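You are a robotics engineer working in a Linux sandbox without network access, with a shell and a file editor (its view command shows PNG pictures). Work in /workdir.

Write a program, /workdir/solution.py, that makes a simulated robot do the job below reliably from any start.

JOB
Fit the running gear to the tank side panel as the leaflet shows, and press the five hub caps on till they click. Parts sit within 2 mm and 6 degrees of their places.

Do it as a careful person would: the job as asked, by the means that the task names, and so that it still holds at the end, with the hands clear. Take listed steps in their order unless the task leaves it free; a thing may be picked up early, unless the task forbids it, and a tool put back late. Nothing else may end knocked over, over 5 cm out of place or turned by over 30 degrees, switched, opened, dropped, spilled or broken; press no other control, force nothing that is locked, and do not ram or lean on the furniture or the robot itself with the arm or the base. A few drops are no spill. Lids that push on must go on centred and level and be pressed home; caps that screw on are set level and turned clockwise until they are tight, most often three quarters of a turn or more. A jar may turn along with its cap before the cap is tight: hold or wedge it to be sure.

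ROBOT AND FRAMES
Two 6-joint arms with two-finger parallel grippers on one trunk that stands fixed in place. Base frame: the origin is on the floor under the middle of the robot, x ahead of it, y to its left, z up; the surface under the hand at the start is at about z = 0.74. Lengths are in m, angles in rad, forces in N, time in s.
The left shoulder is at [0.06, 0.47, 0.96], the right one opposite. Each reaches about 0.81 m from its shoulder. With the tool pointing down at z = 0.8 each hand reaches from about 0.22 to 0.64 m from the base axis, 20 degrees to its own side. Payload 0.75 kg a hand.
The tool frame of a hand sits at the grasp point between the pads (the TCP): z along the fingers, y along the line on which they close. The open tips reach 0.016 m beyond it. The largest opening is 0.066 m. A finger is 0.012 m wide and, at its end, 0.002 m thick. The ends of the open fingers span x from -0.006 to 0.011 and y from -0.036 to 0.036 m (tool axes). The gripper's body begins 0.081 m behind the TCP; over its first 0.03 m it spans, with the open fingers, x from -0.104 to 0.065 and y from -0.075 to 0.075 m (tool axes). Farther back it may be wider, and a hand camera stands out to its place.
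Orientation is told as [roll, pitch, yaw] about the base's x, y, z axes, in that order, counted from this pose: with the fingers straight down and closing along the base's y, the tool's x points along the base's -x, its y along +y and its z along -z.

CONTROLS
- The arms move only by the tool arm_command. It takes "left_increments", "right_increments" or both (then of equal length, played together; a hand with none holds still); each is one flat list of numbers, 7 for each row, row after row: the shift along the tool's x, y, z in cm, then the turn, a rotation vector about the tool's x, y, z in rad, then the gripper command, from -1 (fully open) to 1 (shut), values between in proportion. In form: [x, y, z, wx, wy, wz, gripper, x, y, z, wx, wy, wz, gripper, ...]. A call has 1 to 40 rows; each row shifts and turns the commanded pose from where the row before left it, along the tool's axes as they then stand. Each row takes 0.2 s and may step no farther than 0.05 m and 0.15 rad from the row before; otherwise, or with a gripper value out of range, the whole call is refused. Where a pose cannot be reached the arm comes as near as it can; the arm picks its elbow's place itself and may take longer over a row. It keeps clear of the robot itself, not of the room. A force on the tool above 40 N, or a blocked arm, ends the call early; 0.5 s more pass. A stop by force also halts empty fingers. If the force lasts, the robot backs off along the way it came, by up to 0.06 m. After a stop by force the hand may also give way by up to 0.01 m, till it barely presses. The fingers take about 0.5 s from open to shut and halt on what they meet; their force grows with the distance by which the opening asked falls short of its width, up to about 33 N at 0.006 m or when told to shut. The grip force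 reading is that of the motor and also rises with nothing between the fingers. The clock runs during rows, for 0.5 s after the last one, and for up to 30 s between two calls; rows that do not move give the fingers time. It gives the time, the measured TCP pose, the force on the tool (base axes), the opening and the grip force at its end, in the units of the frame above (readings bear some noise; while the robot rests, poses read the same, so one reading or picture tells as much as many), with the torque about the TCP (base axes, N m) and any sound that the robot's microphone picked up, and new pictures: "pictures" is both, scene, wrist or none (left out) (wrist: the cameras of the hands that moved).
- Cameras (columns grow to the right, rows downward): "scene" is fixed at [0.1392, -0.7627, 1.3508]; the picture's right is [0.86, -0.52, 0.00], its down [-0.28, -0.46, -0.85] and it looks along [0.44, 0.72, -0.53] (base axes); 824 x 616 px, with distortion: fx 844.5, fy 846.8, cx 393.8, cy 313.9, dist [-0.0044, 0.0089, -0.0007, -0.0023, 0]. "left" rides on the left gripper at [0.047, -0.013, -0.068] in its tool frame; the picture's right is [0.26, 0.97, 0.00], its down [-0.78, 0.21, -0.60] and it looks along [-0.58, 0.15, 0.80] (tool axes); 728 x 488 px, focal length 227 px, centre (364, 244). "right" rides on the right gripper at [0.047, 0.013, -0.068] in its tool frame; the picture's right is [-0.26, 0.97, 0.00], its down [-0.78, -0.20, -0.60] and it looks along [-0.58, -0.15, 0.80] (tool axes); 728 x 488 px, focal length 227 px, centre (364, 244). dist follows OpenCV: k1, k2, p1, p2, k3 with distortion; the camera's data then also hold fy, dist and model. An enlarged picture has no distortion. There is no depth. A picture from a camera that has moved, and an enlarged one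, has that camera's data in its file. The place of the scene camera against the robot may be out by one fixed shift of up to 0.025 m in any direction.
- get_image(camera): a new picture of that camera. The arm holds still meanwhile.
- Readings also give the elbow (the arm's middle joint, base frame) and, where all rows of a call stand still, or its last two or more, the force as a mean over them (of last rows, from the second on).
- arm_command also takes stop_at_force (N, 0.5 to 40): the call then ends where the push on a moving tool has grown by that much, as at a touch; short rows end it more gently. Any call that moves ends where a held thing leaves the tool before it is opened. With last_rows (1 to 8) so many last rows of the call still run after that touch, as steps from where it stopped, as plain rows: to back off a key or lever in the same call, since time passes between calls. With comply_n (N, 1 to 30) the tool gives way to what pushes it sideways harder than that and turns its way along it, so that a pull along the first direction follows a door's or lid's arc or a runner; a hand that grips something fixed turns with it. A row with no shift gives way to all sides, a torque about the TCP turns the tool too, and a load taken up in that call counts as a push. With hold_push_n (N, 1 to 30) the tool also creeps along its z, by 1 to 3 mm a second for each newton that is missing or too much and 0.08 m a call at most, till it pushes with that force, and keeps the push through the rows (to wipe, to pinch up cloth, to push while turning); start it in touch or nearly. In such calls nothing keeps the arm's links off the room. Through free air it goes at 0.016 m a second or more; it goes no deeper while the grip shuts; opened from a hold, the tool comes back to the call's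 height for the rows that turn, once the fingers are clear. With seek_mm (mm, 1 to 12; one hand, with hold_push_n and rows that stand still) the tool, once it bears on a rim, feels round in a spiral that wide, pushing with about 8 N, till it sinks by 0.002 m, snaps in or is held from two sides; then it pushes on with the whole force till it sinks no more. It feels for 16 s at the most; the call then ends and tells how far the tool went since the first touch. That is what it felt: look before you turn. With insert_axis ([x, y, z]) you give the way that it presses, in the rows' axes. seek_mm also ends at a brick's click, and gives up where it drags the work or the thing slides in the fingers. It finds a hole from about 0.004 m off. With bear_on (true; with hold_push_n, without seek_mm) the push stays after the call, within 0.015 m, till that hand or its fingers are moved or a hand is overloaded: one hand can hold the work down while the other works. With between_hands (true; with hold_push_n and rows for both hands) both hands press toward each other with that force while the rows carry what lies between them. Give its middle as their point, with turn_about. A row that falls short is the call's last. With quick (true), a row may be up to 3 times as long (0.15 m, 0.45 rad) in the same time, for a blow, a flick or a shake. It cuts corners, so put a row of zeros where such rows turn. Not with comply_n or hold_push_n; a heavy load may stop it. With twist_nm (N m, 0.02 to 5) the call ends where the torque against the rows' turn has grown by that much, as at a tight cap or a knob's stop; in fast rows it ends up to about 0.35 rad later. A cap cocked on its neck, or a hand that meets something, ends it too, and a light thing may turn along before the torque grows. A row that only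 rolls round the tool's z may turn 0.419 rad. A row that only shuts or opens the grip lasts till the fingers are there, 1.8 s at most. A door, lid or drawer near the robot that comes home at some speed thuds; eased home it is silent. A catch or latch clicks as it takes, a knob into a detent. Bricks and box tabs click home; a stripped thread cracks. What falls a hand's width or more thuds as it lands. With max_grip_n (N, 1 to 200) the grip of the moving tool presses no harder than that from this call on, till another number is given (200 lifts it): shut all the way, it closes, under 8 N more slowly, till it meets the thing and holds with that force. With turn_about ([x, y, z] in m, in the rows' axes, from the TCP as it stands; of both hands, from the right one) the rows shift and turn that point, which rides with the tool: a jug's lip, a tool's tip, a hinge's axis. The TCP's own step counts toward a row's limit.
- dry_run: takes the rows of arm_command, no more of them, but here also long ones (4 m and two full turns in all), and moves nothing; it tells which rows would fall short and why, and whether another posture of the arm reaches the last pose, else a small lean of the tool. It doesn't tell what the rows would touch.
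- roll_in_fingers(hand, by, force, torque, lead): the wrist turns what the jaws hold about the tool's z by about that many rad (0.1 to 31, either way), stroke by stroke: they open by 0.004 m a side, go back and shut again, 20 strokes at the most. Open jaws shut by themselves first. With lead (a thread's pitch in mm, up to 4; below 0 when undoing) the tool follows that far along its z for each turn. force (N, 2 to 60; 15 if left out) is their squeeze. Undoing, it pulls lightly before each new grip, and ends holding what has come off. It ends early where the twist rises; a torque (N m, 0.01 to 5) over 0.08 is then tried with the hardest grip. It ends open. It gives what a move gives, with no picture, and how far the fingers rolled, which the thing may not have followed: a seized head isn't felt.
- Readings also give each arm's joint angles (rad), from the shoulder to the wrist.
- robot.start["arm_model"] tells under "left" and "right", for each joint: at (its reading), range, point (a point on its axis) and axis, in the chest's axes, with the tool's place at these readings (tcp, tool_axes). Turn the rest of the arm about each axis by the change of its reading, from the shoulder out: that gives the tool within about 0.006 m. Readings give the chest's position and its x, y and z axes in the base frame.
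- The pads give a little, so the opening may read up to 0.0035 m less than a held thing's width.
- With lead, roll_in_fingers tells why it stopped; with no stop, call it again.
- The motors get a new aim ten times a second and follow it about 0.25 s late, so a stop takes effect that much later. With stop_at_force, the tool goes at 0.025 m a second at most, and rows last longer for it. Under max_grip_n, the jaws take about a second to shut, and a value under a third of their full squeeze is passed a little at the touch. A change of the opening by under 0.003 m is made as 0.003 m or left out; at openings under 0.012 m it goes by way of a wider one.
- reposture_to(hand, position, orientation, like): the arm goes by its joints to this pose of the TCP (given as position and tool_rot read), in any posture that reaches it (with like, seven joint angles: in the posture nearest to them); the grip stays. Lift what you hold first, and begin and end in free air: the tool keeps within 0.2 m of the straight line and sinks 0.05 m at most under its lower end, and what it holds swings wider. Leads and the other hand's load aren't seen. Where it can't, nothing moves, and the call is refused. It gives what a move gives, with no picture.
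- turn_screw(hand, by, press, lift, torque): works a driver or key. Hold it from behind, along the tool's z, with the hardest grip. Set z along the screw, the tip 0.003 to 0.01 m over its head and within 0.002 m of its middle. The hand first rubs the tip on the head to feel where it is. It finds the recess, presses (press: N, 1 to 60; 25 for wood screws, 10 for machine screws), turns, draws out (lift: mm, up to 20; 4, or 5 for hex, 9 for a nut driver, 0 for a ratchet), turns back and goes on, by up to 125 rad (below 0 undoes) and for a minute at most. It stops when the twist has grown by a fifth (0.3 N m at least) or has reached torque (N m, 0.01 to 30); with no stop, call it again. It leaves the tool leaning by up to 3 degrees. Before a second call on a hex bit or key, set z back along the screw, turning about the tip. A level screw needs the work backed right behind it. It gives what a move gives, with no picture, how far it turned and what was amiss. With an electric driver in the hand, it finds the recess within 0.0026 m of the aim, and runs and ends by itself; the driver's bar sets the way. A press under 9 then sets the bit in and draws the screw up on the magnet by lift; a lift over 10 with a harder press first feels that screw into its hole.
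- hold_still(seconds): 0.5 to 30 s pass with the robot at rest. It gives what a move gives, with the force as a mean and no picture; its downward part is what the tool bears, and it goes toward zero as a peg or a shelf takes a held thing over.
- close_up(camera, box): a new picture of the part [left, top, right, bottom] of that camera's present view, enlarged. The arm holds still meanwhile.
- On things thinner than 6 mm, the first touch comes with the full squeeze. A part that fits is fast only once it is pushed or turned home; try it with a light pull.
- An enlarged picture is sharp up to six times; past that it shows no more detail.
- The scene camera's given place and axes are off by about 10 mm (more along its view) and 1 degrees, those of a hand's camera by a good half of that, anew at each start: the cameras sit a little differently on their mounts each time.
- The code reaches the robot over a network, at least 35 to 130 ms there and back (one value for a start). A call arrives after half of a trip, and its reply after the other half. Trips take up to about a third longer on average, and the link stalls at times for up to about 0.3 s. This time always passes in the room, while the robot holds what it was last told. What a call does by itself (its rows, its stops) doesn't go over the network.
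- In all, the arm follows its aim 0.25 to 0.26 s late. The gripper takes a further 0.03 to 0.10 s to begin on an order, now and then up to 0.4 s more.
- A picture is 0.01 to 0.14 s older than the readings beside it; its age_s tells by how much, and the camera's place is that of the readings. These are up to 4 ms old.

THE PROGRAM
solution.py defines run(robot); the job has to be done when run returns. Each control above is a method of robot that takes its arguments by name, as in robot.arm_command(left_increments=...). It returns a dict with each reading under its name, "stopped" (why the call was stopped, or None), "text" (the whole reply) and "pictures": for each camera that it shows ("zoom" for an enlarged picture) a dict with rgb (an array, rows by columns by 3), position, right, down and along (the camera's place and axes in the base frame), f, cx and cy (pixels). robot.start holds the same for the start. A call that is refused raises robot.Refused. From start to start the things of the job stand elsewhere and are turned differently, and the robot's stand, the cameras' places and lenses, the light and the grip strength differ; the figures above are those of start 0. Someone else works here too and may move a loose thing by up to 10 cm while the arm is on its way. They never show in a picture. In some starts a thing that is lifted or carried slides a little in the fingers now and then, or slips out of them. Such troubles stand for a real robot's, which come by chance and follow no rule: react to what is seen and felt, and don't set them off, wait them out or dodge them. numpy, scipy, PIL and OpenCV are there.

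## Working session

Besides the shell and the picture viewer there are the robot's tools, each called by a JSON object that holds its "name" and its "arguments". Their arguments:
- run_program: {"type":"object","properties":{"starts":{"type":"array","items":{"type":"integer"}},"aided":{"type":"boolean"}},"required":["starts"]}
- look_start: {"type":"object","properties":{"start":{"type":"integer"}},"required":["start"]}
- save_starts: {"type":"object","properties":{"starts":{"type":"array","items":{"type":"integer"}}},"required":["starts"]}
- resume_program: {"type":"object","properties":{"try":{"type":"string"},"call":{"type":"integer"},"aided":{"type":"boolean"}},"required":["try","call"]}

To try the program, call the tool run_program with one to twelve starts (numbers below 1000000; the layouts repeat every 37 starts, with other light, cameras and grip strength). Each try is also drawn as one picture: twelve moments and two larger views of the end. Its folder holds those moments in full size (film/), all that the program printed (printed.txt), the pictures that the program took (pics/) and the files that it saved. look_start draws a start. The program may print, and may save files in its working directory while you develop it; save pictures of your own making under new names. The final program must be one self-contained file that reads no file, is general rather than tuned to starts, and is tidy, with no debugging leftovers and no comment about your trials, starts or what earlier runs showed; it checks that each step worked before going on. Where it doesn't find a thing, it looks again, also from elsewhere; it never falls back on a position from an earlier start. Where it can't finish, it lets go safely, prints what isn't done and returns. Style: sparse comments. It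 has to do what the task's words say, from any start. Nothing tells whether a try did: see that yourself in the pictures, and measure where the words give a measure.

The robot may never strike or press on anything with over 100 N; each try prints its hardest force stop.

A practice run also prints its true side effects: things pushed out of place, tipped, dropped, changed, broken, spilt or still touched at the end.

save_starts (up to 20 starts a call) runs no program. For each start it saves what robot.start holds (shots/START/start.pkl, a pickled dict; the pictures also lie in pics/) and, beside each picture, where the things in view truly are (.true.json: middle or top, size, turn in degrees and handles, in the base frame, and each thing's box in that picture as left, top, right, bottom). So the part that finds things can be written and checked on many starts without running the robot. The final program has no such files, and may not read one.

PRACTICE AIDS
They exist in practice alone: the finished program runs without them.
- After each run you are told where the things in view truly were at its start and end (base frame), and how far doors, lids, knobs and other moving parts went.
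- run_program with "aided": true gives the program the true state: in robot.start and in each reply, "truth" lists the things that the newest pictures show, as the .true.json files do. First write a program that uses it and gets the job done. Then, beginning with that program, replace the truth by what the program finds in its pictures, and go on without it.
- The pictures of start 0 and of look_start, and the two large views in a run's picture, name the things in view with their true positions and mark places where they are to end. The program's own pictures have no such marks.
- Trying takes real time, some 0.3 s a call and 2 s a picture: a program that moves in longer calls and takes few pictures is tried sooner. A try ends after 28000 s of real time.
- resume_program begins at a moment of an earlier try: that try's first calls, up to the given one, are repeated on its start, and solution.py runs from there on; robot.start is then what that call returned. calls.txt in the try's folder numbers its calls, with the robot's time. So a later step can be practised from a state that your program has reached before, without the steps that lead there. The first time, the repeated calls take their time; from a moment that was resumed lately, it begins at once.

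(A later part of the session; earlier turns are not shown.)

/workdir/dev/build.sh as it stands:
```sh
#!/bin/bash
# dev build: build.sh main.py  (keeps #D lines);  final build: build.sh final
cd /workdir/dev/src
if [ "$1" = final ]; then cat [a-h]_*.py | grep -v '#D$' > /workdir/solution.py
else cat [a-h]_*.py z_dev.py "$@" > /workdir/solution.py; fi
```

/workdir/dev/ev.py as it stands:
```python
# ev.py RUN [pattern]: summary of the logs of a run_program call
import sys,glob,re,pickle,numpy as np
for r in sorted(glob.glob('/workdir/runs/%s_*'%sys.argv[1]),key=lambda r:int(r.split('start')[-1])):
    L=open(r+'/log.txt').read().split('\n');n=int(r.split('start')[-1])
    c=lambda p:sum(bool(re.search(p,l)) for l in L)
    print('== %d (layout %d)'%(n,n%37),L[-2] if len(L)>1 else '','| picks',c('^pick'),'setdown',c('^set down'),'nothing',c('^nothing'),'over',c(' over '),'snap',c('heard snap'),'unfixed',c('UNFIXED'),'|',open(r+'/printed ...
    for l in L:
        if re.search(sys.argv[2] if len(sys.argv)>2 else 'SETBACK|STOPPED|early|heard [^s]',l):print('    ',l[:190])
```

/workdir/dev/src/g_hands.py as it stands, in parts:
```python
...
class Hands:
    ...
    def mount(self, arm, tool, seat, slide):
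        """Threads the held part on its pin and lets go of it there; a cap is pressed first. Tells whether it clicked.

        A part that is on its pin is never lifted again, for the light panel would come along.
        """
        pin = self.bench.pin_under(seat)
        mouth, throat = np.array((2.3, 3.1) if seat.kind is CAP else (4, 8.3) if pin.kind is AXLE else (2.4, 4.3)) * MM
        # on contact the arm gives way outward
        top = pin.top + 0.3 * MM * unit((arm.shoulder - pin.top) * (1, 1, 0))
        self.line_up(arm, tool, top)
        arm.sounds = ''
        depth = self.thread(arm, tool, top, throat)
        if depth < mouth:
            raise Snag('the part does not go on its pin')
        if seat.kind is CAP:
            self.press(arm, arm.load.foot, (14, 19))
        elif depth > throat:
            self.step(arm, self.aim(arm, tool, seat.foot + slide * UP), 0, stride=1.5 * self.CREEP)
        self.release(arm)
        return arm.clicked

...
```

```bash
cd /workdir/dev; grep -n "2.3, 3.1" src/*.py; sed -i 's/np.array((2.3, 3.1) if/np.array((2.3, 3.7) if/' src/g_hands.py; grep -n "#D" src/[a-h]*.py | cut -c1-170; cat src/z_dev.py src/x_main.py; ./build.sh x_main.py; python3 -c "import ast;ast.parse(open('/workdir/solution.py').read())"
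```

```text
src/g_hands.py:212:        mouth, throat = np.array((2.3, 3.1) if seat.kind is CAP else (4, 8.3) if pin.kind is AXLE else (2.4, 4.3)) * MM
src/d_find.py:60:    say('board', corner + BOARD_HALF, best, second)  #D
src/d_find.py:89:    say('panel', score, frame[:3, 3] * 1e3, np.degrees(_))  #D
src/d_find.py:98:    say('leaflet', score, frame[:3, 3] * 1e3, np.degrees(_))  #D
src/d_find.py:155:            say('   ', kind.name[:6], tilts, '%.3f %.2f tilt %.0f' % (fits[-1].score, fits[-1].share, np.degrees(fits[-1].part.tilt)))  #D
src/d_find.py:171:        say('   ', kind.name[:6], 'on rim %.3f %.2f' % fits[-1][1:], fits[-1].part.middle * 1e3, fits[-1].part.axis)  #D
src/e_arm.py:114:        guess = view.T  #D
src/e_arm.py:116:        LOG.append(('doubt', doubt, expected))  #D
src/e_arm.py:117:        LOG.append(('look', self.name, self.reading.copy(), guess, view.T, view.fixed, self.width, self.robot.count))  #D
src/e_arm.py:132:        LOG.append(('zoom', self.name, view.T, view.fixed, self.width, self.robot.count))  #D
src/e_arm.py:145:        LOG.append(('sync', self.name, command, self.reading.copy(), self.reply['text']))  #D
src/e_arm.py:166:            if self.reply.get('heard'): say('  heard', self.reply['heard'], '#', self.robot.count)  #D
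src/e_arm.py:168:                say('STOPPED', self.name, self.reply['stopped'], [l for l in self.reply['text'].split('\n') if 'out of reach' in l], '#', self.robot.coun
src/e_arm.py:189:        was = self.reading  #D
src/e_arm.py:191:        LOG.append(('move', self.name, was, self.command.copy(), self.way.copy(), self.reading.copy(), self.goal.copy(), self.chain.load(self.goal), done
src/g_hands.py:8:PATIENCE = 2000  #D
src/g_hands.py:84:        LOG.append(('load', arm.name, part.kind.name, found.part.foot, found.part.axis, found.share, arm.robot.count))  #D
src/g_hands.py:105:            say('  kept %.3f %.2f' % found[1:])  #D
src/g_hands.py:113:        say('  load', arm.load.middle * 1e3, np.degrees([pitch_of(arm.load.axis), arm.load.axis[1]]), 'share %.2f' % found.share, '' if view.fixed else
src/g_hands.py:114:        LOG.append(('load', arm.name, part.kind.name, part.foot, part.axis, found.share, arm.robot.count))  #D
src/g_hands.py:120:        say('pick', part.kind.name, part.middle * 1e3, part.axis, arm.name, 'cost %.1f' % grasp.cost, 'pitch %.0f' % np.degrees(pitch_of(part.axis @ to
src/g_hands.py:127:                if found: say('  seen', (found.part.middle - part.middle) * 1e3, 'share %.2f' % found.share, 'tool off', difference(tool, arm.tool)[:3]
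src/g_hands.py:137:                say('  grip', off * 1e3)  #D
src/g_hands.py:162:        say('set down', arm.name, arm.load.moved(tool).middle * 1e3, arm.load.moved(tool).axis, arm.solve(tool), '#', arm.robot.count)  #D
src/g_hands.py:188:            say('  over', off * 1e3)  #D
src/g_hands.py:200:            say('  in', off * 1e3)  #D
src/g_hands.py:235:            say('  press', force, '#', arm.robot.count)  #D
src/g_hands.py:246:        say('push home', part.kind.name, (part.foot - seat.foot) * 1e3, arm and arm.solve(tool))  #D
src/g_hands.py:253:            say('  poke', difference(tool, arm.tool)[:3] * 1e3, '#', arm.robot.count)  #D
src/h_job.py:41:                if found: say('  pin', found.part.foot * 1e3, '%.2f' % found.share)  #D
src/h_job.py:49:            say('  errors', errors * 1e3)  #D
src/h_job.py:72:        say('panel', panel[:3, 3] * 1e3, [pin.foot[:2] * 1e3 for pin in self.bench.pins[::6]])  #D
src/h_job.py:84:        say('panel moved', None if panel is None else difference(known, panel) * 1e3)  #D
src/h_job.py:116:                say('nothing at', spot.kind.name, spot.foot * 1e3)  #D
src/h_job.py:123:            say('examined', found.part.kind.name, found.part.middle * 1e3, found.part.axis, '%.2f' % found.share, '#', arm.robot.count)  #D
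src/h_job.py:124:            LOG.append(('load', arm.name, found.part.kind.name, found.part.foot, found.part.axis, found.share, arm.robot.count))  #D
src/h_job.py:184:        say('SETBACK', setback, setback.place)  #D
src/h_job.py:207:        if grasp: say('early?', part.kind.name, part.middle * 1e3, '%.1f %.1f' % (later, grasp.cost))  #D
src/h_job.py:233:                if found: say('  SEATED', seat.kind.name, (found.part.foot - seat.foot) * 1e3, 'tilt %.1f' % np.degrees(found.part.tilt), '%.2f' % found.
src/h_job.py:264:            say('mount', plan.seat.kind.name, plan.seat.foot * 1e3, 'cost %.1f' % cost, slide, arm.solve(tool))  #D
src/h_job.py:330:        for seat in list(self.bench.mounted):  #D
src/h_job.py:331:            if seat.kind is CAP: self.find_on_pin(seat, None, 1)  #D
import pickle, time
LOG = []
_out = open('log.txt', 'w')
np.set_printoptions(suppress=True, linewidth=200, precision=2)
def say(*a):
    print(*a, file=_out, flush=True)
class Tap:
    """dev only: counts calls and keeps the replies without pictures"""
    def __init__(s, robot):
        s.r = robot; s.start = robot.start; s.Refused = robot.Refused; s.count = 0; s.calls = []; s.truth = robot.start.get('truth')
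    def __getattr__(s, name):
        def call(**kw):
            r = getattr(s.r, name)(**kw)
            s.count += 1
            keep = dict(r); keep['pictures'] = {k: {a: b for a, b in v.items() if a != 'rgb'} for k, v in (r.get('pictures') or {}).items()}
            s.calls.append((name, kw, keep))
            if r.get('truth'): s.truth = r['truth']
            return r
        return call
    def dump(s):
        st = dict(s.start); st['pictures'] = {k: {a: b for a, b in v.items() if a != 'rgb'} for k, v in st['pictures'].items()}
        pickle.dump(dict(log=LOG, calls=s.calls, start=st), open('log.pkl', 'wb'))
_run = run
def run(robot):
    robot = Tap(robot); t0 = time.process_time()
    try: _run(robot)
    except Exception:
        import traceback; say('CRASH', traceback.format_exc()); raise
    finally:
        say('calls', robot.count, 'time', robot.calls[-1][2].get('time_s'), 'cpu %.0f' % (time.process_time() - t0)); robot.dump()
```

{"name": "run_program", "arguments": {"starts": [116,117,118,119,120,121,122,123,124,125,126,127]}}

```text
start 116: the program ran to its end; ended at 911 s after 643 calls; force stops 0; side effects: none; picture: runs/030_start116/film.png
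truly, at the start (base frame, m): rubber-tyred road wheel middle [0.43, -0.504, 0.751], turned 161.0 degrees; steel-rimmed road wheel middle [0.378, -0.002, 0.759], turned 123.0 degrees; steel-rimmed road wheel middle [0.551, -0.403, 0.759], turned 144.0 degrees; steel-rimmed road wheel middle [0.316, 0.117, 0.759], turned 54.0 degrees; rubber-tyred road wheel middle [0.506, 0.328, 0.759], turned 43.0 degrees; final drive cover middle [0.574, 0.209, 0.753], turned -3.0 degrees; drive wheel middle [0.446, -0.133, 0.758], turned -80.0 degrees; small idler wheel middle [0.464, -0.296, 0.758], turned -38.0 degrees; hub cap middle [0.593, -0.1, 0.749], turned 122.0 degrees; hub cap middle [0.463, 0.174, 0.754], turned 84.0 degrees; hub cap middle [0.347, 0.246, 0.754], turned -32.0 degrees; hub cap middle [0.429, -0.077, 0.754], turned -171.0 degrees; hub cap middle [0.609, -0.162, 0.746], turned -171.0 degrees; wheels project board middle [0.435, -0.05, 0.746], turned -90.0 degrees; tank side panel middle [0.507, -0.05, 0.766], turned -90.0 degrees
truly, at the end (base frame, m): rubber-tyred road wheel middle [0.492, -0.162, 0.768], turned -125.0 degrees; steel-rimmed road wheel middle [0.492, -0.042, 0.768], turned 112.0 degrees; steel-rimmed road wheel middle [0.491, -0.106, 0.768], turned -151.0 degrees; steel-rimmed road wheel middle [0.492, 0.012, 0.768], turned 49.0 degrees; rubber-tyred road wheel middle [0.491, 0.066, 0.768], turned -11.0 degrees; final drive cover middle [0.515, 0.118, 0.757], turned -14.0 degrees; drive wheel middle [0.515, 0.118, 0.772], turned -129.0 degrees; small idler wheel middle [0.517, -0.218, 0.769], turned -38.0 degrees; hub cap middle [0.594, -0.099, 0.749], turned 120.0 degrees; hub cap middle [0.491, 0.012, 0.786], turned 79.0 degrees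; hub cap middle [0.491, 0.066, 0.786], turned -31.0 degrees; hub cap middle [0.491, -0.042, 0.786], turned -174.0 degrees; hub cap middle [0.491, -0.162, 0.786], turned -106.0 degrees
Not fitted: hub cap

start 117: the program ran to its end; ended at 939 s after 696 calls; force stops 0; side effects: none; picture: runs/030_start117/film.png
truly, at the start (base frame, m): rubber-tyred road wheel middle [0.656, -0.205, 0.759], turned -13.0 degrees; steel-rimmed road wheel middle [0.49, 0.127, 0.759], turned -108.0 degrees; steel-rimmed road wheel middle [0.476, -0.265, 0.759], turned -115.0 degrees; steel-rimmed road wheel middle [0.393, 0.342, 0.759], turned -99.0 degrees; rubber-tyred road wheel middle [0.651, 0.432, 0.759], turned 175.0 degrees; final drive cover middle [0.501, 0.437, 0.753], turned -19.0 degrees; drive wheel middle [0.387, -0.051, 0.758], turned -160.0 degrees; small idler wheel middle [0.605, -0.12, 0.758], turned -83.0 degrees; hub cap middle [0.676, 0.369, 0.754], turned 33.0 degrees; hub cap middle [0.557, 0.376, 0.754], turned 110.0 degrees; hub cap middle [0.464, 0.053, 0.754], turned 139.0 degrees; hub cap middle [0.546, 0.011, 0.754], turned 52.0 degrees; hub cap middle [0.427, 0.078, 0.754], turned 164.0 degrees; wheels project board middle [0.535, 0.1, 0.746], turned -90.0 degrees; tank side panel middle [0.607, 0.1, 0.766], turned -90.0 degrees
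truly, at the end (base frame, m): rubber-tyred road wheel middle [0.592, -0.012, 0.768], turned 16.0 degrees; steel-rimmed road wheel middle [0.592, 0.108, 0.768], turned -141.0 degrees; steel-rimmed road wheel middle [0.592, 0.044, 0.768], turned -94.0 degrees; steel-rimmed road wheel middle [0.591, 0.162, 0.768], turned 27.0 degrees; rubber-tyred road wheel middle [0.591, 0.216, 0.768], turned 112.0 degrees; final drive cover middle [0.615, 0.268, 0.757], turned -34.0 degrees; drive wheel middle [0.615, 0.268, 0.772], turned -124.0 degrees; small idler wheel middle [0.616, -0.068, 0.769], turned -118.0 degrees; hub cap middle [0.591, 0.108, 0.786], turned 8.0 degrees; hub cap middle [0.591, 0.216, 0.786], turned 96.0 degrees; hub cap middle [0.591, 0.162, 0.786], turned 158.0 degrees; hub cap middle [0.591, 0.044, 0.786], turned 54.0 degrees; hub cap middle [0.591, -0.012, 0.786], turned -157.0 degrees
All parts are fitted and the caps are pressed home.

start 118: the program ran to its end; ended at 849 s after 701 calls; force stops 0; side effects: none; picture: runs/030_start118/film.png
truly, at the start (base frame, m): rubber-tyred road wheel middle [0.413, -0.284, 0.759], turned -7.0 degrees; steel-rimmed road wheel middle [0.436, 0.155, 0.759], turned 12.0 degrees; steel-rimmed road wheel middle [0.405, -0.368, 0.759], turned -66.0 degrees; steel-rimmed road wheel middle [0.598, 0.268, 0.756], turned -3.0 degrees; rubber-tyred road wheel middle [0.331, 0.01, 0.759], turned -136.0 degrees; final drive cover middle [0.513, 0.405, 0.751], turned 33.0 degrees; drive wheel middle [0.573, -0.17, 0.758], turned -30.0 degrees; small idler wheel middle [0.518, -0.251, 0.758], turned 62.0 degrees; hub cap middle [0.346, -0.083, 0.754], turned -146.0 degrees; hub cap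 middle [0.39, 0.317, 0.754], turned 156.0 degrees; hub cap middle [0.457, -0.002, 0.754], turned 116.0 degrees; hub cap middle [0.38, -0.145, 0.754], turned -96.0 degrees; hub cap middle [0.418, 0.094, 0.754], turned 1.0 degrees; wheels project board middle [0.435, 0.0, 0.746], turned -90.0 degrees; tank side panel middle [0.507, 0.0, 0.766], turned -90.0 degrees
truly, at the end (base frame, m): rubber-tyred road wheel middle [0.492, -0.112, 0.768], turned 19.0 degrees; steel-rimmed road wheel middle [0.491, 0.007, 0.768], turned 39.0 degrees; steel-rimmed road wheel middle [0.492, -0.057, 0.768], turned 54.0 degrees; steel-rimmed road wheel middle [0.491, 0.062, 0.768], turned -71.0 degrees; rubber-tyred road wheel middle [0.491, 0.116, 0.768], turned -142.0 degrees; final drive cover middle [0.515, 0.167, 0.757], turned -70.0 degrees; drive wheel middle [0.515, 0.167, 0.772], turned 10.0 degrees; small idler wheel middle [0.517, -0.169, 0.769], turned 74.0 degrees; hub cap middle [0.491, -0.056, 0.786], turned -153.0 degrees; hub cap middle [0.491, 0.116, 0.786], turned 152.0 degrees; hub cap middle [0.491, 0.008, 0.786], turned 133.0 degrees; hub cap middle [0.492, -0.112, 0.786], turned -98.0 degrees; hub cap middle [0.491, 0.062, 0.786], turned 9.0 degrees
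All parts are fitted and the caps are pressed home.

start 119: the program ran to its end; ended at 1023 s after 746 calls; force stops 0; side effects: none; picture: runs/030_start119/film.png
truly, at the start (base frame, m): rubber-tyred road wheel middle [0.492, -0.4, 0.751], turned -19.0 degrees; steel-rimmed road wheel middle [0.489, 0.167, 0.759], turned -81.0 degrees; steel-rimmed road wheel middle [0.54, -0.2, 0.759], turned -133.0 degrees; steel-rimmed road wheel middle [0.426, 0.34, 0.759], turned -109.0 degrees; rubber-tyred road wheel middle [0.318, 0.232, 0.756], turned -154.0 degrees; final drive cover middle [0.618, 0.219, 0.753], turned -80.0 degrees; drive wheel middle [0.459, -0.031, 0.758], turned 49.0 degrees; small idler wheel middle [0.489, -0.281, 0.758], turned -35.0 degrees; hub cap middle [0.306, -0.158, 0.746], turned 26.0 degrees; hub cap middle [0.535, 0.311, 0.754], turned -89.0 degrees; hub cap middle [0.401, 0.139, 0.754], turned -100.0 degrees; hub cap middle [0.611, 0.027, 0.754], turned 122.0 degrees; hub cap middle [0.612, 0.071, 0.754], turned -19.0 degrees; wheels project board middle [0.485, 0.05, 0.746], turned -90.0 degrees; tank side panel middle [0.557, 0.05, 0.766], turned -90.0 degrees
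truly, at the end (base frame, m): rubber-tyred road wheel middle [0.541, -0.062, 0.768], turned 96.0 degrees; steel-rimmed road wheel middle [0.541, 0.058, 0.768], turned -161.0 degrees; steel-rimmed road wheel middle [0.541, -0.006, 0.768], turned -54.0 degrees; steel-rimmed road wheel middle [0.542, 0.112, 0.768], turned 130.0 degrees; rubber-tyred road wheel middle [0.542, 0.166, 0.768], turned 103.0 degrees; final drive cover middle [0.565, 0.218, 0.757], turned -88.0 degrees; drive wheel middle [0.565, 0.218, 0.772], turned 76.0 degrees; small idler wheel middle [0.566, -0.118, 0.769], turned -21.0 degrees; hub cap middle [0.541, -0.062, 0.786], turned 178.0 degrees; hub cap middle [0.541, 0.166, 0.786], turned -102.0 degrees; hub cap middle [0.541, 0.112, 0.786], turned -95.0 degrees; hub cap middle [0.541, -0.006, 0.786], turned 127.0 degrees; hub cap middle [0.541, 0.058, 0.786], turned -39.0 degrees
All parts are fitted and the caps are pressed home.

start 120: the program ran to its end; ended at 992 s after 711 calls; force stops 0; side effects: none; picture: runs/030_start120/film.png
truly, at the start (base frame, m): rubber-tyred road wheel middle [0.497, -0.456, 0.758], turned -97.0 degrees; steel-rimmed road wheel middle [0.431, 0.159, 0.759], turned -51.0 degrees; steel-rimmed road wheel middle [0.5, -0.288, 0.759], turned 10.0 degrees; steel-rimmed road wheel middle [0.495, 0.252, 0.759], turned -47.0 degrees; rubber-tyred road wheel middle [0.681, 0.252, 0.759], turned 88.0 degrees; final drive cover middle [0.546, 0.334, 0.753], turned 167.0 degrees; drive wheel middle [0.418, -0.229, 0.758], turned 144.0 degrees; small idler wheel middle [0.663, -0.283, 0.758], turned 42.0 degrees; hub cap middle [0.522, -0.114, 0.754], turned 135.0 degrees; hub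 cap middle [0.407, -0.034, 0.754], turned -22.0 degrees; hub cap middle [0.546, 0.04, 0.754], turned -59.0 degrees; hub cap middle [0.674, -0.121, 0.754], turned -159.0 degrees; hub cap middle [0.522, -0.015, 0.754], turned -60.0 degrees; wheels project board middle [0.535, -0.05, 0.746], turned -90.0 degrees; tank side panel middle [0.607, -0.05, 0.766], turned -90.0 degrees
truly, at the end (base frame, m): rubber-tyred road wheel middle [0.591, -0.162, 0.768], turned 41.0 degrees; steel-rimmed road wheel middle [0.592, -0.043, 0.768], turned -41.0 degrees; steel-rimmed road wheel middle [0.592, -0.107, 0.768], turned 110.0 degrees; steel-rimmed road wheel middle [0.592, 0.012, 0.768], turned -156.0 degrees; rubber-tyred road wheel middle [0.592, 0.066, 0.768], turned 52.0 degrees; drive wheel middle [0.615, 0.118, 0.772], turned -166.0 degrees; small idler wheel middle [0.616, -0.218, 0.769], turned 56.0 degrees; hub cap middle [0.592, -0.106, 0.786], turned 131.0 degrees; hub cap middle [0.592, -0.042, 0.786], turned 6.0 degrees; hub cap middle [0.592, 0.066, 0.786], turned -63.0 degrees; hub cap middle [0.592, -0.162, 0.786], turned -73.0 degrees; hub cap middle [0.592, 0.012, 0.786], turned -30.0 degrees
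All parts are fitted and the caps are pressed home.

start 121: the program ran to its end; ended at 970 s after 781 calls; force stops 0; side effects: none; picture: runs/030_start121/film.png
truly, at the start (base frame, m): rubber-tyred road wheel middle [0.561, -0.349, 0.759], turned 165.0 degrees; steel-rimmed road wheel middle [0.492, 0.338, 0.759], turned 160.0 degrees; steel-rimmed road wheel middle [0.648, -0.348, 0.756], turned -113.0 degrees; steel-rimmed road wheel middle [0.423, 0.195, 0.759], turned 25.0 degrees; rubber-tyred road wheel middle [0.629, 0.023, 0.759], turned 86.0 degrees; final drive cover middle [0.326, 0.051, 0.75], turned -31.0 degrees; drive wheel middle [0.462, -0.158, 0.758], turned 4.0 degrees; small idler wheel middle [0.462, -0.405, 0.758], turned -146.0 degrees; hub cap middle [0.426, 0.135, 0.754], turned 48.0 degrees; hub cap middle [0.417, 0.041, 0.754], turned 94.0 degrees; hub cap middle [0.35, -0.051, 0.754], turned -144.0 degrees; hub cap middle [0.323, -0.188, 0.746], turned -6.0 degrees; hub cap middle [0.468, -0.234, 0.754], turned -151.0 degrees; wheels project board middle [0.485, -0.05, 0.746], turned -90.0 degrees; tank side panel middle [0.557, -0.05, 0.766], turned -90.0 degrees; duster middle [0.581, -0.712, 0.756], its own corners [[0.523, -0.776, 0.741], [0.483, -0.704, 0.743], [0.667, -0.694, 0.741], [0.647, -0.781, 0.741]], 27% lying open
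truly, at the end (base frame, m): rubber-tyred road wheel middle [0.541, -0.163, 0.768], turned -144.0 degrees; steel-rimmed road wheel middle [0.541, 0.011, 0.768], turned 45.0 degrees; steel-rimmed road wheel middle [0.541, -0.107, 0.768], turned -42.0 degrees; steel-rimmed road wheel middle [0.541, -0.043, 0.768], turned -98.0 degrees; rubber-tyred road wheel middle [0.542, 0.065, 0.768], turned 119.0 degrees; drive wheel middle [0.566, 0.117, 0.772], turned 32.0 degrees; small idler wheel middle [0.566, -0.219, 0.769], turned -130.0 degrees; hub cap middle [0.541, 0.065, 0.786], turned 50.0 degrees; hub cap middle [0.541, 0.011, 0.786], turned 65.0 degrees; hub cap middle [0.541, -0.043, 0.786], turned -112.0 degrees; hub cap middle [0.541, -0.107, 0.786], turned 30.0 degrees; hub cap middle [0.541, -0.163, 0.786], turned -148.0 degrees
All parts are fitted and the caps are pressed home.

start 122: the program ran to its end; ended at 880 s after 655 calls; force stops 0; side effects: none; picture: runs/030_start122/film.png
truly, at the start (base frame, m): rubber-tyred road wheel middle [0.492, -0.336, 0.759], turned -15.0 degrees; steel-rimmed road wheel middle [0.668, 0.33, 0.759], turned -37.0 degrees; steel-rimmed road wheel middle [0.494, -0.252, 0.759], turned -164.0 degrees; steel-rimmed road wheel middle [0.381, 0.173, 0.758], turned -115.0 degrees; rubber-tyred road wheel middle [0.408, 0.264, 0.759], turned 112.0 degrees; final drive cover middle [0.553, 0.287, 0.753], turned 76.0 degrees; drive wheel middle [0.482, 0.118, 0.758], turned 25.0 degrees; small idler wheel middle [0.627, -0.222, 0.758], turned -13.0 degrees; hub cap middle [0.534, 0.11, 0.754], turned -104.0 degrees; hub cap middle [0.513, 0.01, 0.754], turned 155.0 degrees; hub cap middle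 [0.584, 0.343, 0.754], turned 117.0 degrees; hub cap middle [0.664, -0.14, 0.754], turned -41.0 degrees; hub cap middle [0.52, 0.18, 0.754], turned -89.0 degrees; wheels project board middle [0.535, 0.05, 0.746], turned -90.0 degrees; tank side panel middle [0.607, 0.05, 0.766], turned -90.0 degrees
truly, at the end (base frame, m): rubber-tyred road wheel middle [0.592, -0.062, 0.768], turned 165.0 degrees; steel-rimmed road wheel middle [0.591, 0.113, 0.768], turned -97.0 degrees; steel-rimmed road wheel middle [0.592, -0.006, 0.768], turned 136.0 degrees; steel-rimmed road wheel middle [0.591, 0.058, 0.768], turned -32.0 degrees; rubber-tyred road wheel middle [0.591, 0.166, 0.768], turned 74.0 degrees; final drive cover middle [0.615, 0.219, 0.757], turned 72.0 degrees; drive wheel middle [0.615, 0.219, 0.772], turned 39.0 degrees; small idler wheel middle [0.616, -0.117, 0.769], turned -9.0 degrees; hub cap middle [0.591, 0.058, 0.786], turned -74.0 degrees; hub cap middle [0.591, -0.006, 0.786], turned 179.0 degrees; hub cap middle [0.591, 0.166, 0.786], turned 96.0 degrees; hub cap middle [0.592, -0.062, 0.786], turned -54.0 degrees; hub cap middle [0.591, 0.112, 0.786], turned -94.0 degrees
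All parts are fitted and the caps are pressed home.

start 123: the program ran to its end; ended at 1025 s after 826 calls; force stops 0; side effects: none; picture: runs/030_start123/film.png
truly, at the start (base frame, m): rubber-tyred road wheel middle [0.562, -0.365, 0.759], turned -171.0 degrees; steel-rimmed road wheel middle [0.433, 0.364, 0.756], turned 116.0 degrees; steel-rimmed road wheel middle [0.403, -0.416, 0.759], turned -1.0 degrees; steel-rimmed road wheel middle [0.358, 0.271, 0.759], turned -40.0 degrees; rubber-tyred road wheel middle [0.552, 0.235, 0.759], turned 164.0 degrees; final drive cover middle [0.601, 0.352, 0.749], turned -91.0 degrees; drive wheel middle [0.438, 0.049, 0.758], turned 12.0 degrees; small idler wheel middle [0.492, -0.433, 0.758], turned -147.0 degrees; hub cap middle [0.453, -0.124, 0.754], turned -51.0 degrees; hub cap middle [0.357, 0.205, 0.754], turned 20.0 degrees; hub cap middle [0.501, -0.27, 0.754], turned -35.0 degrees; hub cap middle [0.286, -0.276, 0.754], turned 90.0 degrees; hub cap middle [0.601, 0.087, 0.748], turned -76.0 degrees; wheels project board middle [0.435, -0.05, 0.746], turned -90.0 degrees; tank side panel middle [0.507, -0.05, 0.766], turned -90.0 degrees
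truly, at the end (base frame, m): rubber-tyred road wheel middle [0.491, -0.162, 0.768], turned -110.0 degrees; steel-rimmed road wheel middle [0.491, 0.012, 0.768], turned -44.0 degrees; steel-rimmed road wheel middle [0.491, -0.106, 0.768], turned 68.0 degrees; steel-rimmed road wheel middle [0.491, -0.042, 0.768], turned 102.0 degrees; rubber-tyred road wheel middle [0.491, 0.066, 0.768], turned 125.0 degrees; drive wheel middle [0.514, 0.118, 0.772], turned 25.0 degrees; hub cap middle [0.491, 0.012, 0.786], turned 4.0 degrees; hub cap middle [0.491, 0.066, 0.786], turned 24.0 degrees; hub cap middle [0.491, -0.106, 0.786], turned -67.0 degrees; hub cap middle [0.491, -0.162, 0.786], turned 86.0 degrees; hub cap middle [0.491, -0.042, 0.786], turned 120.0 degrees
All parts are fitted and the caps are pressed home.

start 124: the program ran to its end; ended at 818 s after 657 calls; force stops 0; side effects: none; picture: runs/030_start124/film.png
truly, at the start (base frame, m): rubber-tyred road wheel middle [0.561, -0.263, 0.759], turned -41.0 degrees; steel-rimmed road wheel middle [0.577, 0.271, 0.759], turned -113.0 degrees; steel-rimmed road wheel middle [0.452, -0.201, 0.759], turned -136.0 degrees; steel-rimmed road wheel middle [0.368, 0.272, 0.759], turned 95.0 degrees; rubber-tyred road wheel middle [0.412, 0.44, 0.759], turned 84.0 degrees; final drive cover middle [0.477, 0.319, 0.753], turned -91.0 degrees; drive wheel middle [0.425, 0.133, 0.758], turned 51.0 degrees; small idler wheel middle [0.453, -0.388, 0.75], turned -161.0 degrees; hub cap middle [0.298, -0.047, 0.754], turned -73.0 degrees; hub cap middle [0.384, 0.367, 0.754], turned -3.0 degrees; hub cap middle [0.319, 0.118, 0.754], turned -70.0 degrees; hub cap middle [0.342, -0.249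, 0.754], turned 73.0 degrees; hub cap middle [0.457, 0.056, 0.754], turned -173.0 degrees; wheels project board middle [0.435, 0.05, 0.746], turned -90.0 degrees; tank side panel middle [0.507, 0.05, 0.766], turned -90.0 degrees; wheels leaflet middle [0.744, -0.003, 0.873], turned -88.0 degrees
truly, at the end (base frame, m): rubber-tyred road wheel middle [0.491, -0.062, 0.768], turned 4.0 degrees; steel-rimmed road wheel middle [0.491, 0.058, 0.768], turned -153.0 degrees; steel-rimmed road wheel middle [0.491, -0.006, 0.768], turned -145.0 degrees; steel-rimmed road wheel middle [0.491, 0.112, 0.768], turned 49.0 degrees; rubber-tyred road wheel middle [0.491, 0.166, 0.768], turned 10.0 degrees; final drive cover middle [0.515, 0.218, 0.757], turned -99.0 degrees; drive wheel middle [0.515, 0.218, 0.772], turned 64.0 degrees; small idler wheel middle [0.516, -0.118, 0.769], turned -132.0 degrees; hub cap middle [0.491, -0.006, 0.786], turned -63.0 degrees; hub cap middle [0.491, 0.166, 0.786], turned -16.0 degrees; hub cap middle [0.491, 0.112, 0.786], turned -59.0 degrees; hub cap middle [0.491, -0.062, 0.786], turned 78.0 degrees; hub cap middle [0.491, 0.058, 0.786], turned 149.0 degrees; duster middle [0.531, -0.612, 0.756], its own corners [[0.473, -0.676, 0.741], [0.433, -0.604, 0.743], [0.618, -0.593, 0.741], [0.597, -0.681, 0.741]], 27% lying open
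All parts are fitted and the caps are pressed home.

start 125: the program ran to its end; ended at 1010 s after 827 calls; force stops 0; side effects: none; picture: runs/030_start125/film.png
truly, at the start (base frame, m): rubber-tyred road wheel middle [0.482, -0.401, 0.759], turned 96.0 degrees; steel-rimmed road wheel middle [0.34, 0.254, 0.759], turned -49.0 degrees; steel-rimmed road wheel middle [0.365, -0.316, 0.759], turned -79.0 degrees; steel-rimmed road wheel middle [0.455, 0.213, 0.759], turned -113.0 degrees; rubber-tyred road wheel middle [0.552, 0.328, 0.759], turned 28.0 degrees; final drive cover middle [0.588, 0.173, 0.752], turned 179.0 degrees; drive wheel middle [0.39, -0.018, 0.758], turned -176.0 degrees; small idler wheel middle [0.562, -0.384, 0.758], turned -156.0 degrees; hub cap middle [0.451, -0.045, 0.754], turned -33.0 degrees; hub cap middle [0.456, 0.013, 0.754], turned 32.0 degrees; hub cap middle [0.277, -0.162, 0.749], turned 59.0 degrees; hub cap middle [0.398, 0.061, 0.754], turned -83.0 degrees; hub cap middle [0.271, 0.151, 0.748], turned -78.0 degrees; wheels project board middle [0.435, -0.05, 0.746], turned -90.0 degrees; tank side panel middle [0.507, -0.05, 0.766], turned -90.0 degrees
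truly, at the end (base frame, m): rubber-tyred road wheel middle [0.49, -0.161, 0.768], turned 160.0 degrees; steel-rimmed road wheel middle [0.49, 0.013, 0.768], turned -150.0 degrees; steel-rimmed road wheel middle [0.49, -0.105, 0.768], turned -27.0 degrees; steel-rimmed road wheel middle [0.49, -0.041, 0.768], turned 172.0 degrees; rubber-tyred road wheel middle [0.491, 0.067, 0.768], turned -36.0 degrees; final drive cover middle [0.514, 0.119, 0.757], turned -134.0 degrees; drive wheel middle [0.514, 0.119, 0.772], turned -161.0 degrees; small idler wheel middle [0.515, -0.217, 0.769], turned -136.0 degrees; hub cap middle [0.49, -0.105, 0.786], turned -6.0 degrees; hub cap middle [0.49, -0.041, 0.786], turned 63.0 degrees; hub cap middle [0.49, -0.161, 0.786], turned 100.0 degrees; hub cap middle [0.49, 0.013, 0.786], turned -78.0 degrees; hub cap middle [0.49, 0.067, 0.786], turned -111.0 degrees
All parts are fitted and the caps are pressed home.

start 126: the program ran to its end; ended at 1014 s after 757 calls; force stops 0; side effects: none; picture: runs/030_start126/film.png
truly, at the start (base frame, m): rubber-tyred road wheel middle [0.567, -0.376, 0.759], turned 18.0 degrees; steel-rimmed road wheel middle [0.424, 0.183, 0.759], turned 16.0 degrees; steel-rimmed road wheel middle [0.372, -0.306, 0.759], turned 28.0 degrees; steel-rimmed road wheel middle [0.514, 0.337, 0.759], turned 104.0 degrees; rubber-tyred road wheel middle [0.379, -0.216, 0.759], turned 177.0 degrees; final drive cover middle [0.374, 0.272, 0.753], turned 66.0 degrees; drive wheel middle [0.579, -0.198, 0.758], turned -5.0 degrees; small idler wheel middle [0.565, -0.286, 0.758], turned -13.0 degrees; hub cap middle [0.432, -0.196, 0.754], turned 41.0 degrees; hub cap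 middle [0.299, -0.037, 0.754], turned -161.0 degrees; hub cap middle [0.377, -0.094, 0.754], turned 81.0 degrees; hub cap middle [0.421, -0.118, 0.754], turned -154.0 degrees; hub cap middle [0.615, -0.014, 0.746], turned -42.0 degrees; wheels project board middle [0.435, -0.05, 0.746], turned -90.0 degrees; tank side panel middle [0.508, -0.05, 0.766], turned -90.0 degrees
truly, at the end (base frame, m): rubber-tyred road wheel middle [0.492, -0.162, 0.768], turned 84.0 degrees; steel-rimmed road wheel middle [0.491, -0.042, 0.768], turned 36.0 degrees; steel-rimmed road wheel middle [0.491, -0.106, 0.768], turned 75.0 degrees; steel-rimmed road wheel middle [0.491, 0.012, 0.768], turned -2.0 degrees; rubber-tyred road wheel middle [0.491, 0.066, 0.768], turned 88.0 degrees; final drive cover middle [0.515, 0.118, 0.757], turned 55.0 degrees; drive wheel middle [0.515, 0.118, 0.772], turned 25.0 degrees; small idler wheel middle [0.516, -0.218, 0.769], turned -3.0 degrees; hub cap middle [0.492, -0.162, 0.786], turned 40.0 degrees; hub cap middle [0.491, 0.066, 0.786], turned -134.0 degrees; hub cap middle [0.491, 0.012, 0.786], turned 96.0 degrees; hub cap middle [0.491, -0.042, 0.786], turned -157.0 degrees; hub cap middle [0.491, -0.106, 0.786], turned 57.0 degrees
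All parts are fitted and the caps are pressed home.

start 127: the program ran to its end; ended at 996 s after 793 calls; force stops 0; side effects: none; picture: runs/030_start127/film.png
truly, at the start (base frame, m): rubber-tyred road wheel middle [0.559, -0.215, 0.759], turned -11.0 degrees; steel-rimmed road wheel middle [0.331, 0.209, 0.759], turned 7.0 degrees; steel-rimmed road wheel middle [0.388, -0.283, 0.759], turned -54.0 degrees; steel-rimmed road wheel middle [0.337, 0.325, 0.759], turned 21.0 degrees; rubber-tyred road wheel middle [0.455, 0.461, 0.757], turned 118.0 degrees; final drive cover middle [0.433, 0.334, 0.753], turned 102.0 degrees; drive wheel middle [0.321, -0.171, 0.758], turned 43.0 degrees; small idler wheel middle [0.438, -0.17, 0.758], turned -129.0 degrees; hub cap middle [0.269, 0.181, 0.748], turned 57.0 degrees; hub cap middle [0.565, -0.109, 0.754], turned 120.0 degrees; hub cap middle [0.428, -0.036, 0.754], turned -84.0 degrees; hub cap middle [0.353, -0.078, 0.754], turned 104.0 degrees; hub cap middle [0.297, 0.085, 0.754], turned -88.0 degrees; wheels project board middle [0.435, 0.05, 0.746], turned -90.0 degrees; tank side panel middle [0.507, 0.05, 0.766], turned -90.0 degrees
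truly, at the end (base frame, m): rubber-tyred road wheel middle [0.492, -0.062, 0.768], turned 24.0 degrees; steel-rimmed road wheel middle [0.492, 0.058, 0.768], turned -25.0 degrees; steel-rimmed road wheel middle [0.491, -0.006, 0.768], turned -85.0 degrees; steel-rimmed road wheel middle [0.492, 0.112, 0.768], turned -28.0 degrees; rubber-tyred road wheel middle [0.492, 0.166, 0.768], turned -16.0 degrees; final drive cover middle [0.515, 0.218, 0.757], turned 97.0 degrees; drive wheel middle [0.515, 0.218, 0.772], turned 136.0 degrees; small idler wheel middle [0.516, -0.118, 0.769], turned -128.0 degrees; hub cap middle [0.491, 0.166, 0.786], turned 21.0 degrees; hub cap middle [0.492, -0.062, 0.786], turned 125.0 degrees; hub cap middle [0.492, 0.058, 0.786], turned -75.0 degrees; hub cap middle [0.492, -0.006, 0.786], turned 120.0 degrees; hub cap middle [0.491, 0.112, 0.786], turned -66.0 degrees; duster middle [0.531, -0.612, 0.756], its own corners [[0.473, -0.676, 0.741], [0.433, -0.604, 0.743], [0.617, -0.594, 0.741], [0.597, -0.681, 0.741]], 27% lying open
All parts are fitted and the caps are pressed home.
```

```bash
cd /workdir/dev; python3 ev.py 030 'SETBACK|STOPPED|early|heard [^s]|push home|panel moved|CRASH' | cut -c1-200; python3 t51.py 030 | tail -5; grep -n -E "^(examined|pick|nothing|early|mount|set down|SETBACK|panel|leaflet)" ../runs/030_start116/log.txt | cut -c1-170
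```

```text
== 116 (layout 5) calls 643 time 911.2 cpu 236 | picks 15 setdown 2 nothing 0 over 48 snap 4 unfixed 0 | Not fitted: hub cap
     early? hub cap [159.24 -49.91   0.89] 11.8 14.1
     early? hub cap [ 174.88 -111.81   -1.27] 18.8 18.3
     SETBACK the part is no longer there [ 0.16 -0.05  0.  ]
== 117 (layout 6) calls 696 time 938.7 cpu 159 | picks 15 setdown 1 nothing 0 over 57 snap 5 unfixed 0 | All parts are fitted and the caps are pressed home.
     push home hub cap [0.01 0.34 1.2 ] [-0.44  1.07  0.86 -0.02  1.    0.04]
     SETBACK the part is no longer there [-0.11 -0.02  0.01]
== 118 (layout 7) calls 701 time 848.6 cpu 150 | picks 14 setdown 1 nothing 0 over 64 snap 5 unfixed 0 | All parts are fitted and the caps are pressed home.
     SETBACK the part has slid in the fingers None
     push home hub cap [-0.09  0.47  1.1 ] [-0.69  1.02  0.94  0.03  1.05  0.01]
== 119 (layout 8) calls 746 time 1022.6 cpu 203 | picks 16 setdown 2 nothing 0 over 68 snap 5 unfixed 0 | All parts are fitted and the caps are pressed home.
     early? hub cap [126.33 -22.45   6.2 ] 11.1 14.1
     SETBACK the part is no longer there [0.   0.12 0.01]
== 120 (layout 9) calls 711 time 992.0 cpu 190 | picks 15 setdown 1 nothing 1 over 66 snap 5 unfixed 0 | All parts are fitted and the caps are pressed home.
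     early? hub cap [139.69 -70.78   6.2 ] 9.4 12.8
     SETBACK something is in the way of the fingers [-0.01  0.04  0.01]
== 121 (layout 10) calls 781 time 970.2 cpu 149 | picks 14 setdown 1 nothing 0 over 93 snap 5 unfixed 0 | All parts are fitted and the caps are pressed home.
     early? rubber-tyred wheel [144.67  73.64  11.  ] 7.2 11.3
     SETBACK the part does not come to rest over its pin None
     SETBACK the part does not go on its pin None
     panel moved [ 0.11 -0.36  0.    0.    0.   -1.6 ]
== 122 (layout 11) calls 655 time 879.6 cpu 151 | picks 13 setdown 0 nothing 0 over 70 snap 5 unfixed 1 | All parts are fitted and the caps are pressed home.
     early? hub cap [ 129.87 -190.05    6.2 ] 7.1 12.6
== 123 (layout 12) calls 826 time 1024.9 cpu 193 | picks 15 setdown 2 nothing 0 over 71 snap 5 unfixed 0 | All parts are fitted and the caps are pressed home.
     early? hub cap [166.37 138.27  -1.18] 18.9 18.8
     push home hub cap [ 0.35 -0.63  1.58] [-0.82  1.08  0.86 -0.02  0.77  0.03]
     push home hub cap [-0.43 -0.6   0.95] [ 0.73  1.01  0.97 -0.05  0.97  0.01]
     SETBACK the part does not go on its pin None
     push home hub cap [-0.23 -0.43  1.13] [ 0.65  0.98  1.02 -0.05  1.11 -0.07]
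== 124 (layout 13) calls 657 time 818.0 cpu 153 | picks 13 setdown 0 nothing 0 over 57 snap 5 unfixed 0 | All parts are fitted and the caps are pressed home.
     push home hub cap [0.33 0.36 1.34] [-0.58  0.99  0.99 -0.08  1.18 -0.05]
     push home hub cap [-0.1  -0.41  1.17] [ 0.76  1.05  0.92 -0.02  0.89 -0.15]
== 125 (layout 14) calls 827 time 1010.1 cpu 223 | picks 16 setdown 2 nothing 1 over 76 snap 5 unfixed 0 | All parts are fitted and the caps are pressed home.
     STOPPED left stopped in row 5 (left hand): the held thing left the tool; the commanded pose is now the measured one [] # 280
     SETBACK the part has left the fingers [0.12 0.38 0.08]
     push home hub cap [0.4  0.04 1.29] [-0.82  1.09  0.84  0.03  0.82 -0.13]
     push home hub cap [-0.1  -0.66  1.36] [0.66 1.04 0.91 0.07 1.07 0.  ]
== 126 (layout 15) calls 757 time 1014.1 cpu 199 | picks 17 setdown 4 nothing 0 over 62 snap 5 unfixed 0 | All parts are fitted and the caps are pressed home.
     early? hub cap [180.94  35.58  -2.48] 19.6 19.6
     SETBACK something lies where the part was to be set down None
     SETBACK the part is no longer there [0.08 0.39 0.01]
== 127 (layout 16) calls 793 time 996.0 cpu 183 | picks 14 setdown 1 nothing 5 over 74 snap 5 unfixed 0 | All parts are fitted and the caps are pressed home.
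030 n 59 first 49 second 1 failed 9
   first grip waist lift elbow pitch x z .. depth [29.69, 0.7, 1.15, 0.76, 12.27, 3.13, 12.72, 1.0, 1.0, -4.59]
   second grip waist lift elbow pitch x z .. depth [33.0, 0.66, 1.23, 0.63, 26.69, 4.12, 12.82, 2.0, 1.0, -4.52]
   fail grip waist lift elbow pitch x z .. depth [30.72, 0.69, 1.13, 0.78, 6.95, 2.74, 11.94, 2.0, 0.0, -4.42]
   fails [[29.0, 0.4, 8.1, 11.9], [33.0, 0.7, 0.2, 11.6], [32.9, 0.9, 27.0, 13.4], [32.9, 0.7, -0.2, 12.9], [32.9, 0.6, -0.6, 11.6], [27.0, 0.6, 1.2, 10.8], [27.0, 0.8, 3.5, 11.5], [31.0, 0.8, 17.1, 12.2], [31.0, 0.7, 6.1, 11.6]]
3:leaflet 0.795661 [225.   2.   0.] 1.5000000000000002
4:panel 0.6993877 [75.   0.5  0. ] 0.25
13:panel [75.97  0.35  0.  ] [array([ 80.12, 169.06]), array([  80.82, -168.34])]
15:examined steel-rimmed wheel [-56.79  48.43  11.1 ] [-0.03 -0.02  1.  ] 0.82 # 52
17:examined steel-rimmed wheel [-119.96  167.68   11.04] [0.04 0.01 1.  ] 0.79 # 56
19:examined hub cap [-88.38 296.89   6.44] [ 0.   -0.01  1.  ] 0.83 # 62
22:examined hub cap [ 28.28 224.8    4.89] [ 0.01 -0.01  1.  ] 0.56 # 68
24:examined final drive cover [139.76 259.99   5.78] [-0.02  0.02  1.  ] 0.94 # 71
26:examined hub cap [ -5.92 -26.6    5.17] [-0.  0.  1.] 0.84 # 78
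30:examined drive wheel [ 11.   -82.89  10.11] [0. 0. 1.] 0.95 # 81
34:examined idler wheel [  29.36 -245.73   10.35] [-0.   -0.04  1.  ] 0.98 # 84
36:examined steel-rimmed wheel [ 116.49 -353.42   11.71] [ 0.03 -0.01  1.  ] 0.78 # 87
39:examined hub cap [ 174.88 -111.81   -1.27] [ 0.01  0.01 -1.  ] 0.58 # 93
41:examined hub cap [159.24 -49.91   0.89] [0.59 0.02 0.81] 0.84 # 99
45:examined rubber-tyred wheel [  -4.32 -455.39    4.21] [0.   0.01 1.  ] 0.94 # 102
49:examined rubber-tyred wheel [ 71.42 379.38  11.86] [ 0. -0.  1.] 0.79 # 106
50:early? hub cap [159.24 -49.91   0.89] 11.8 14.1
51:early? hub cap [ 174.88 -111.81   -1.27] 18.8 18.3
52:pick hub cap [ 174.88 -111.81   -1.27] [ 0.01  0.01 -1.  ] right cost 18.3 pitch -135 skew -0.00 [ 0.74  1.24  0.88 -1.04  0.84  1.73] # 106
59:set down right [-105.   -330.      8.41] [-0.18 -0.98 -0.07] [ 0.71  0.85  1.73 -0.56  1.25 -0.34] # 122
68:examined hub cap [-105.24 -326.29    9.33] [-0.21 -0.97 -0.11] 0.29 # 140
71:examined hub cap [-107.   -327.23    6.38] [-0.21 -0.98 -0.  ] 0.62 # 148
72:pick final drive cover [139.76 259.99   5.  ] [0. 0. 1.] left cost 2.4 pitch 9 skew 0.00 [-0.45  1.14  0.84 -0.04  1.03  0.04] # 148
79:mount final drive cover [ 80.12 169.06   4.  ] cost 1.4 0.005 [-0.64  1.12  0.89 -0.03  0.99  0.04]
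89:pick drive wheel [ 11.   -82.89  10.  ] [0. 0. 1.] left cost 4.8 pitch 45 skew 0.00 [-0.97  1.33  0.66 -0.16  0.4   0.15] # 181
97:mount drive wheel [ 80.12 169.06  14.  ] cost 2.1 0 [-0.38  1.23  0.82 -0.89  1.24  1.88]
117:pick idler wheel [  29.36 -245.73   10.  ] [0. 0. 1.] right cost 0.4 pitch 0 skew 0.00 [ 0.43  0.82  1.49 -0.06  0.84 -0.08] # 221
124:mount idler wheel [  80.82 -168.34   11.  ] cost 0.1 0 [ 0.53  1.03  1.04 -0.06  1.08  0.02]
134:pick rubber-tyred wheel [ 71.42 379.38  11.  ] [0. 0. 1.] left cost 1.4 pitch 14 skew 0.00 [-0.28  0.79  1.57 -0.05  0.57  0.04] # 254
141:mount rubber-tyred wheel [ 56.23 116.71   9.  ] cost 0.8 0 [-0.69  1.15  0.82 -0.19  1.01  0.65]
153:pick rubber-tyred wheel [  -4.32 -455.39    3.  ] [0. 0. 1.] right cost 0.8 pitch 0 skew 0.00 [-0.07  0.68  1.81 -0.06  0.66 -0.06] # 290
159:mount rubber-tyred wheel [  56.7  -112.09    9.  ] cost 0.4 0 [ 0.64  1.06  0.98 -0.06  1.11 -0.62]
171:pick steel-rimmed wheel [ 116.49 -353.42   11.  ] [0. 0. 1.] right cost 0.9 pitch 5 skew 0.00 [ 0.16  0.92  1.3  -0.06  0.85 -0.01] # 326
178:mount steel-rimmed wheel [ 56.59 -55.89   9.  ] cost 0.6 0 [ 0.7   1.14  0.83 -0.    1.11 -0.6 ]
188:pick steel-rimmed wheel [-119.96  167.68   11.  ] [0. 0. 1.] right cost 2.0 pitch 27 skew 0.00 [ 1.17  1.17  0.86 -0.01  0.65 -0.08] # 358
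196:mount steel-rimmed wheel [56.34 62.61  9.  ] cost 1.0 0 [ 0.81  1.2   0.77  0.16  0.73 -0.44]
206:pick steel-rimmed wheel [-56.79  48.43  11.  ] [0. 0. 1.] right cost 1.4 pitch 18 skew 0.00 [ 0.98  1.01  1.16 -0.02  0.67 -0.08] # 392
213:mount steel-rimmed wheel [56.45  8.51  9.  ] cost 0.2 0 [ 0.79  1.11  0.88  0.    0.85 -0.12]
225:pick hub cap [-88.38 296.89   6.2 ] [0. 0. 1.] left cost 3.8 pitch 5 skew 0.00 [-0.64  0.62  1.89 -0.04  0.58  0.03] # 427
231:mount hub cap [ 56.23 116.71  31.  ] cost 2.5 0 [-0.73  1.23  0.56 -0.04  1.31 -0.02]
247:pick hub cap [ 28.28 224.8    6.2 ] [0. 0. 1.] left cost 5.1 pitch 18 skew 0.00 [-0.6   0.84  1.5  -0.08  0.52  0.1 ] # 463
253:mount hub cap [56.34 62.61 31.  ] cost 3.2 0 [-0.8   1.19  0.67 -0.02  1.01 -0.04]
265:pick hub cap [ -5.92 -26.6    6.2 ] [0. 0. 1.] right cost 4.2 pitch 14 skew 0.00 [ 0.83  0.97  1.22 -0.04  0.72 -0.05] # 495
272:mount hub cap [56.45  8.51 31.  ] cost 2.1 0 [ 0.8   1.15  0.75 -0.04  1.01 -0.  ]
296:pick hub cap [159.24 -49.91   0.89] [0.59 0.02 0.81] right cost 12.0 pitch 54 skew 0.00 [0.55 1.27 0.67 0.25 0.82 0.  ] # 546
298:SETBACK the part is no longer there [ 0.16 -0.05  0.  ]
300:examined hub cap [159.77 -48.63   1.45] [0.62 0.13 0.78] 0.80 # 558
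301:pick hub cap [-107.   -327.23    6.38] [-0.21 -0.98 -0.  ] right cost 9.6 pitch 45 skew -0.00 [-0.2   0.67  2.29  1.33  0.8   0.27] # 558
308:set down right [-105.     30.      7.81] [-0.08  0.21  0.98] [ 0.86  0.94  1.39  0.73  0.7  -1.64] # 573
313:examined hub cap [-105.95   28.76    5.67] [-0.01  0.01  1.  ] 0.89 # 592
314:pick hub cap [-105.95   28.76    6.2 ] [0. 0. 1.] right cost 2.0 pitch 0 skew 0.00 [ 1.05  1.06  1.02 -0.06  1.07  0.01] # 592
322:mount hub cap [  56.7  -112.09   31.  ] cost 2.1 0 [ 0.64  1.04  0.96 -0.05  1.16 -0.04]
```

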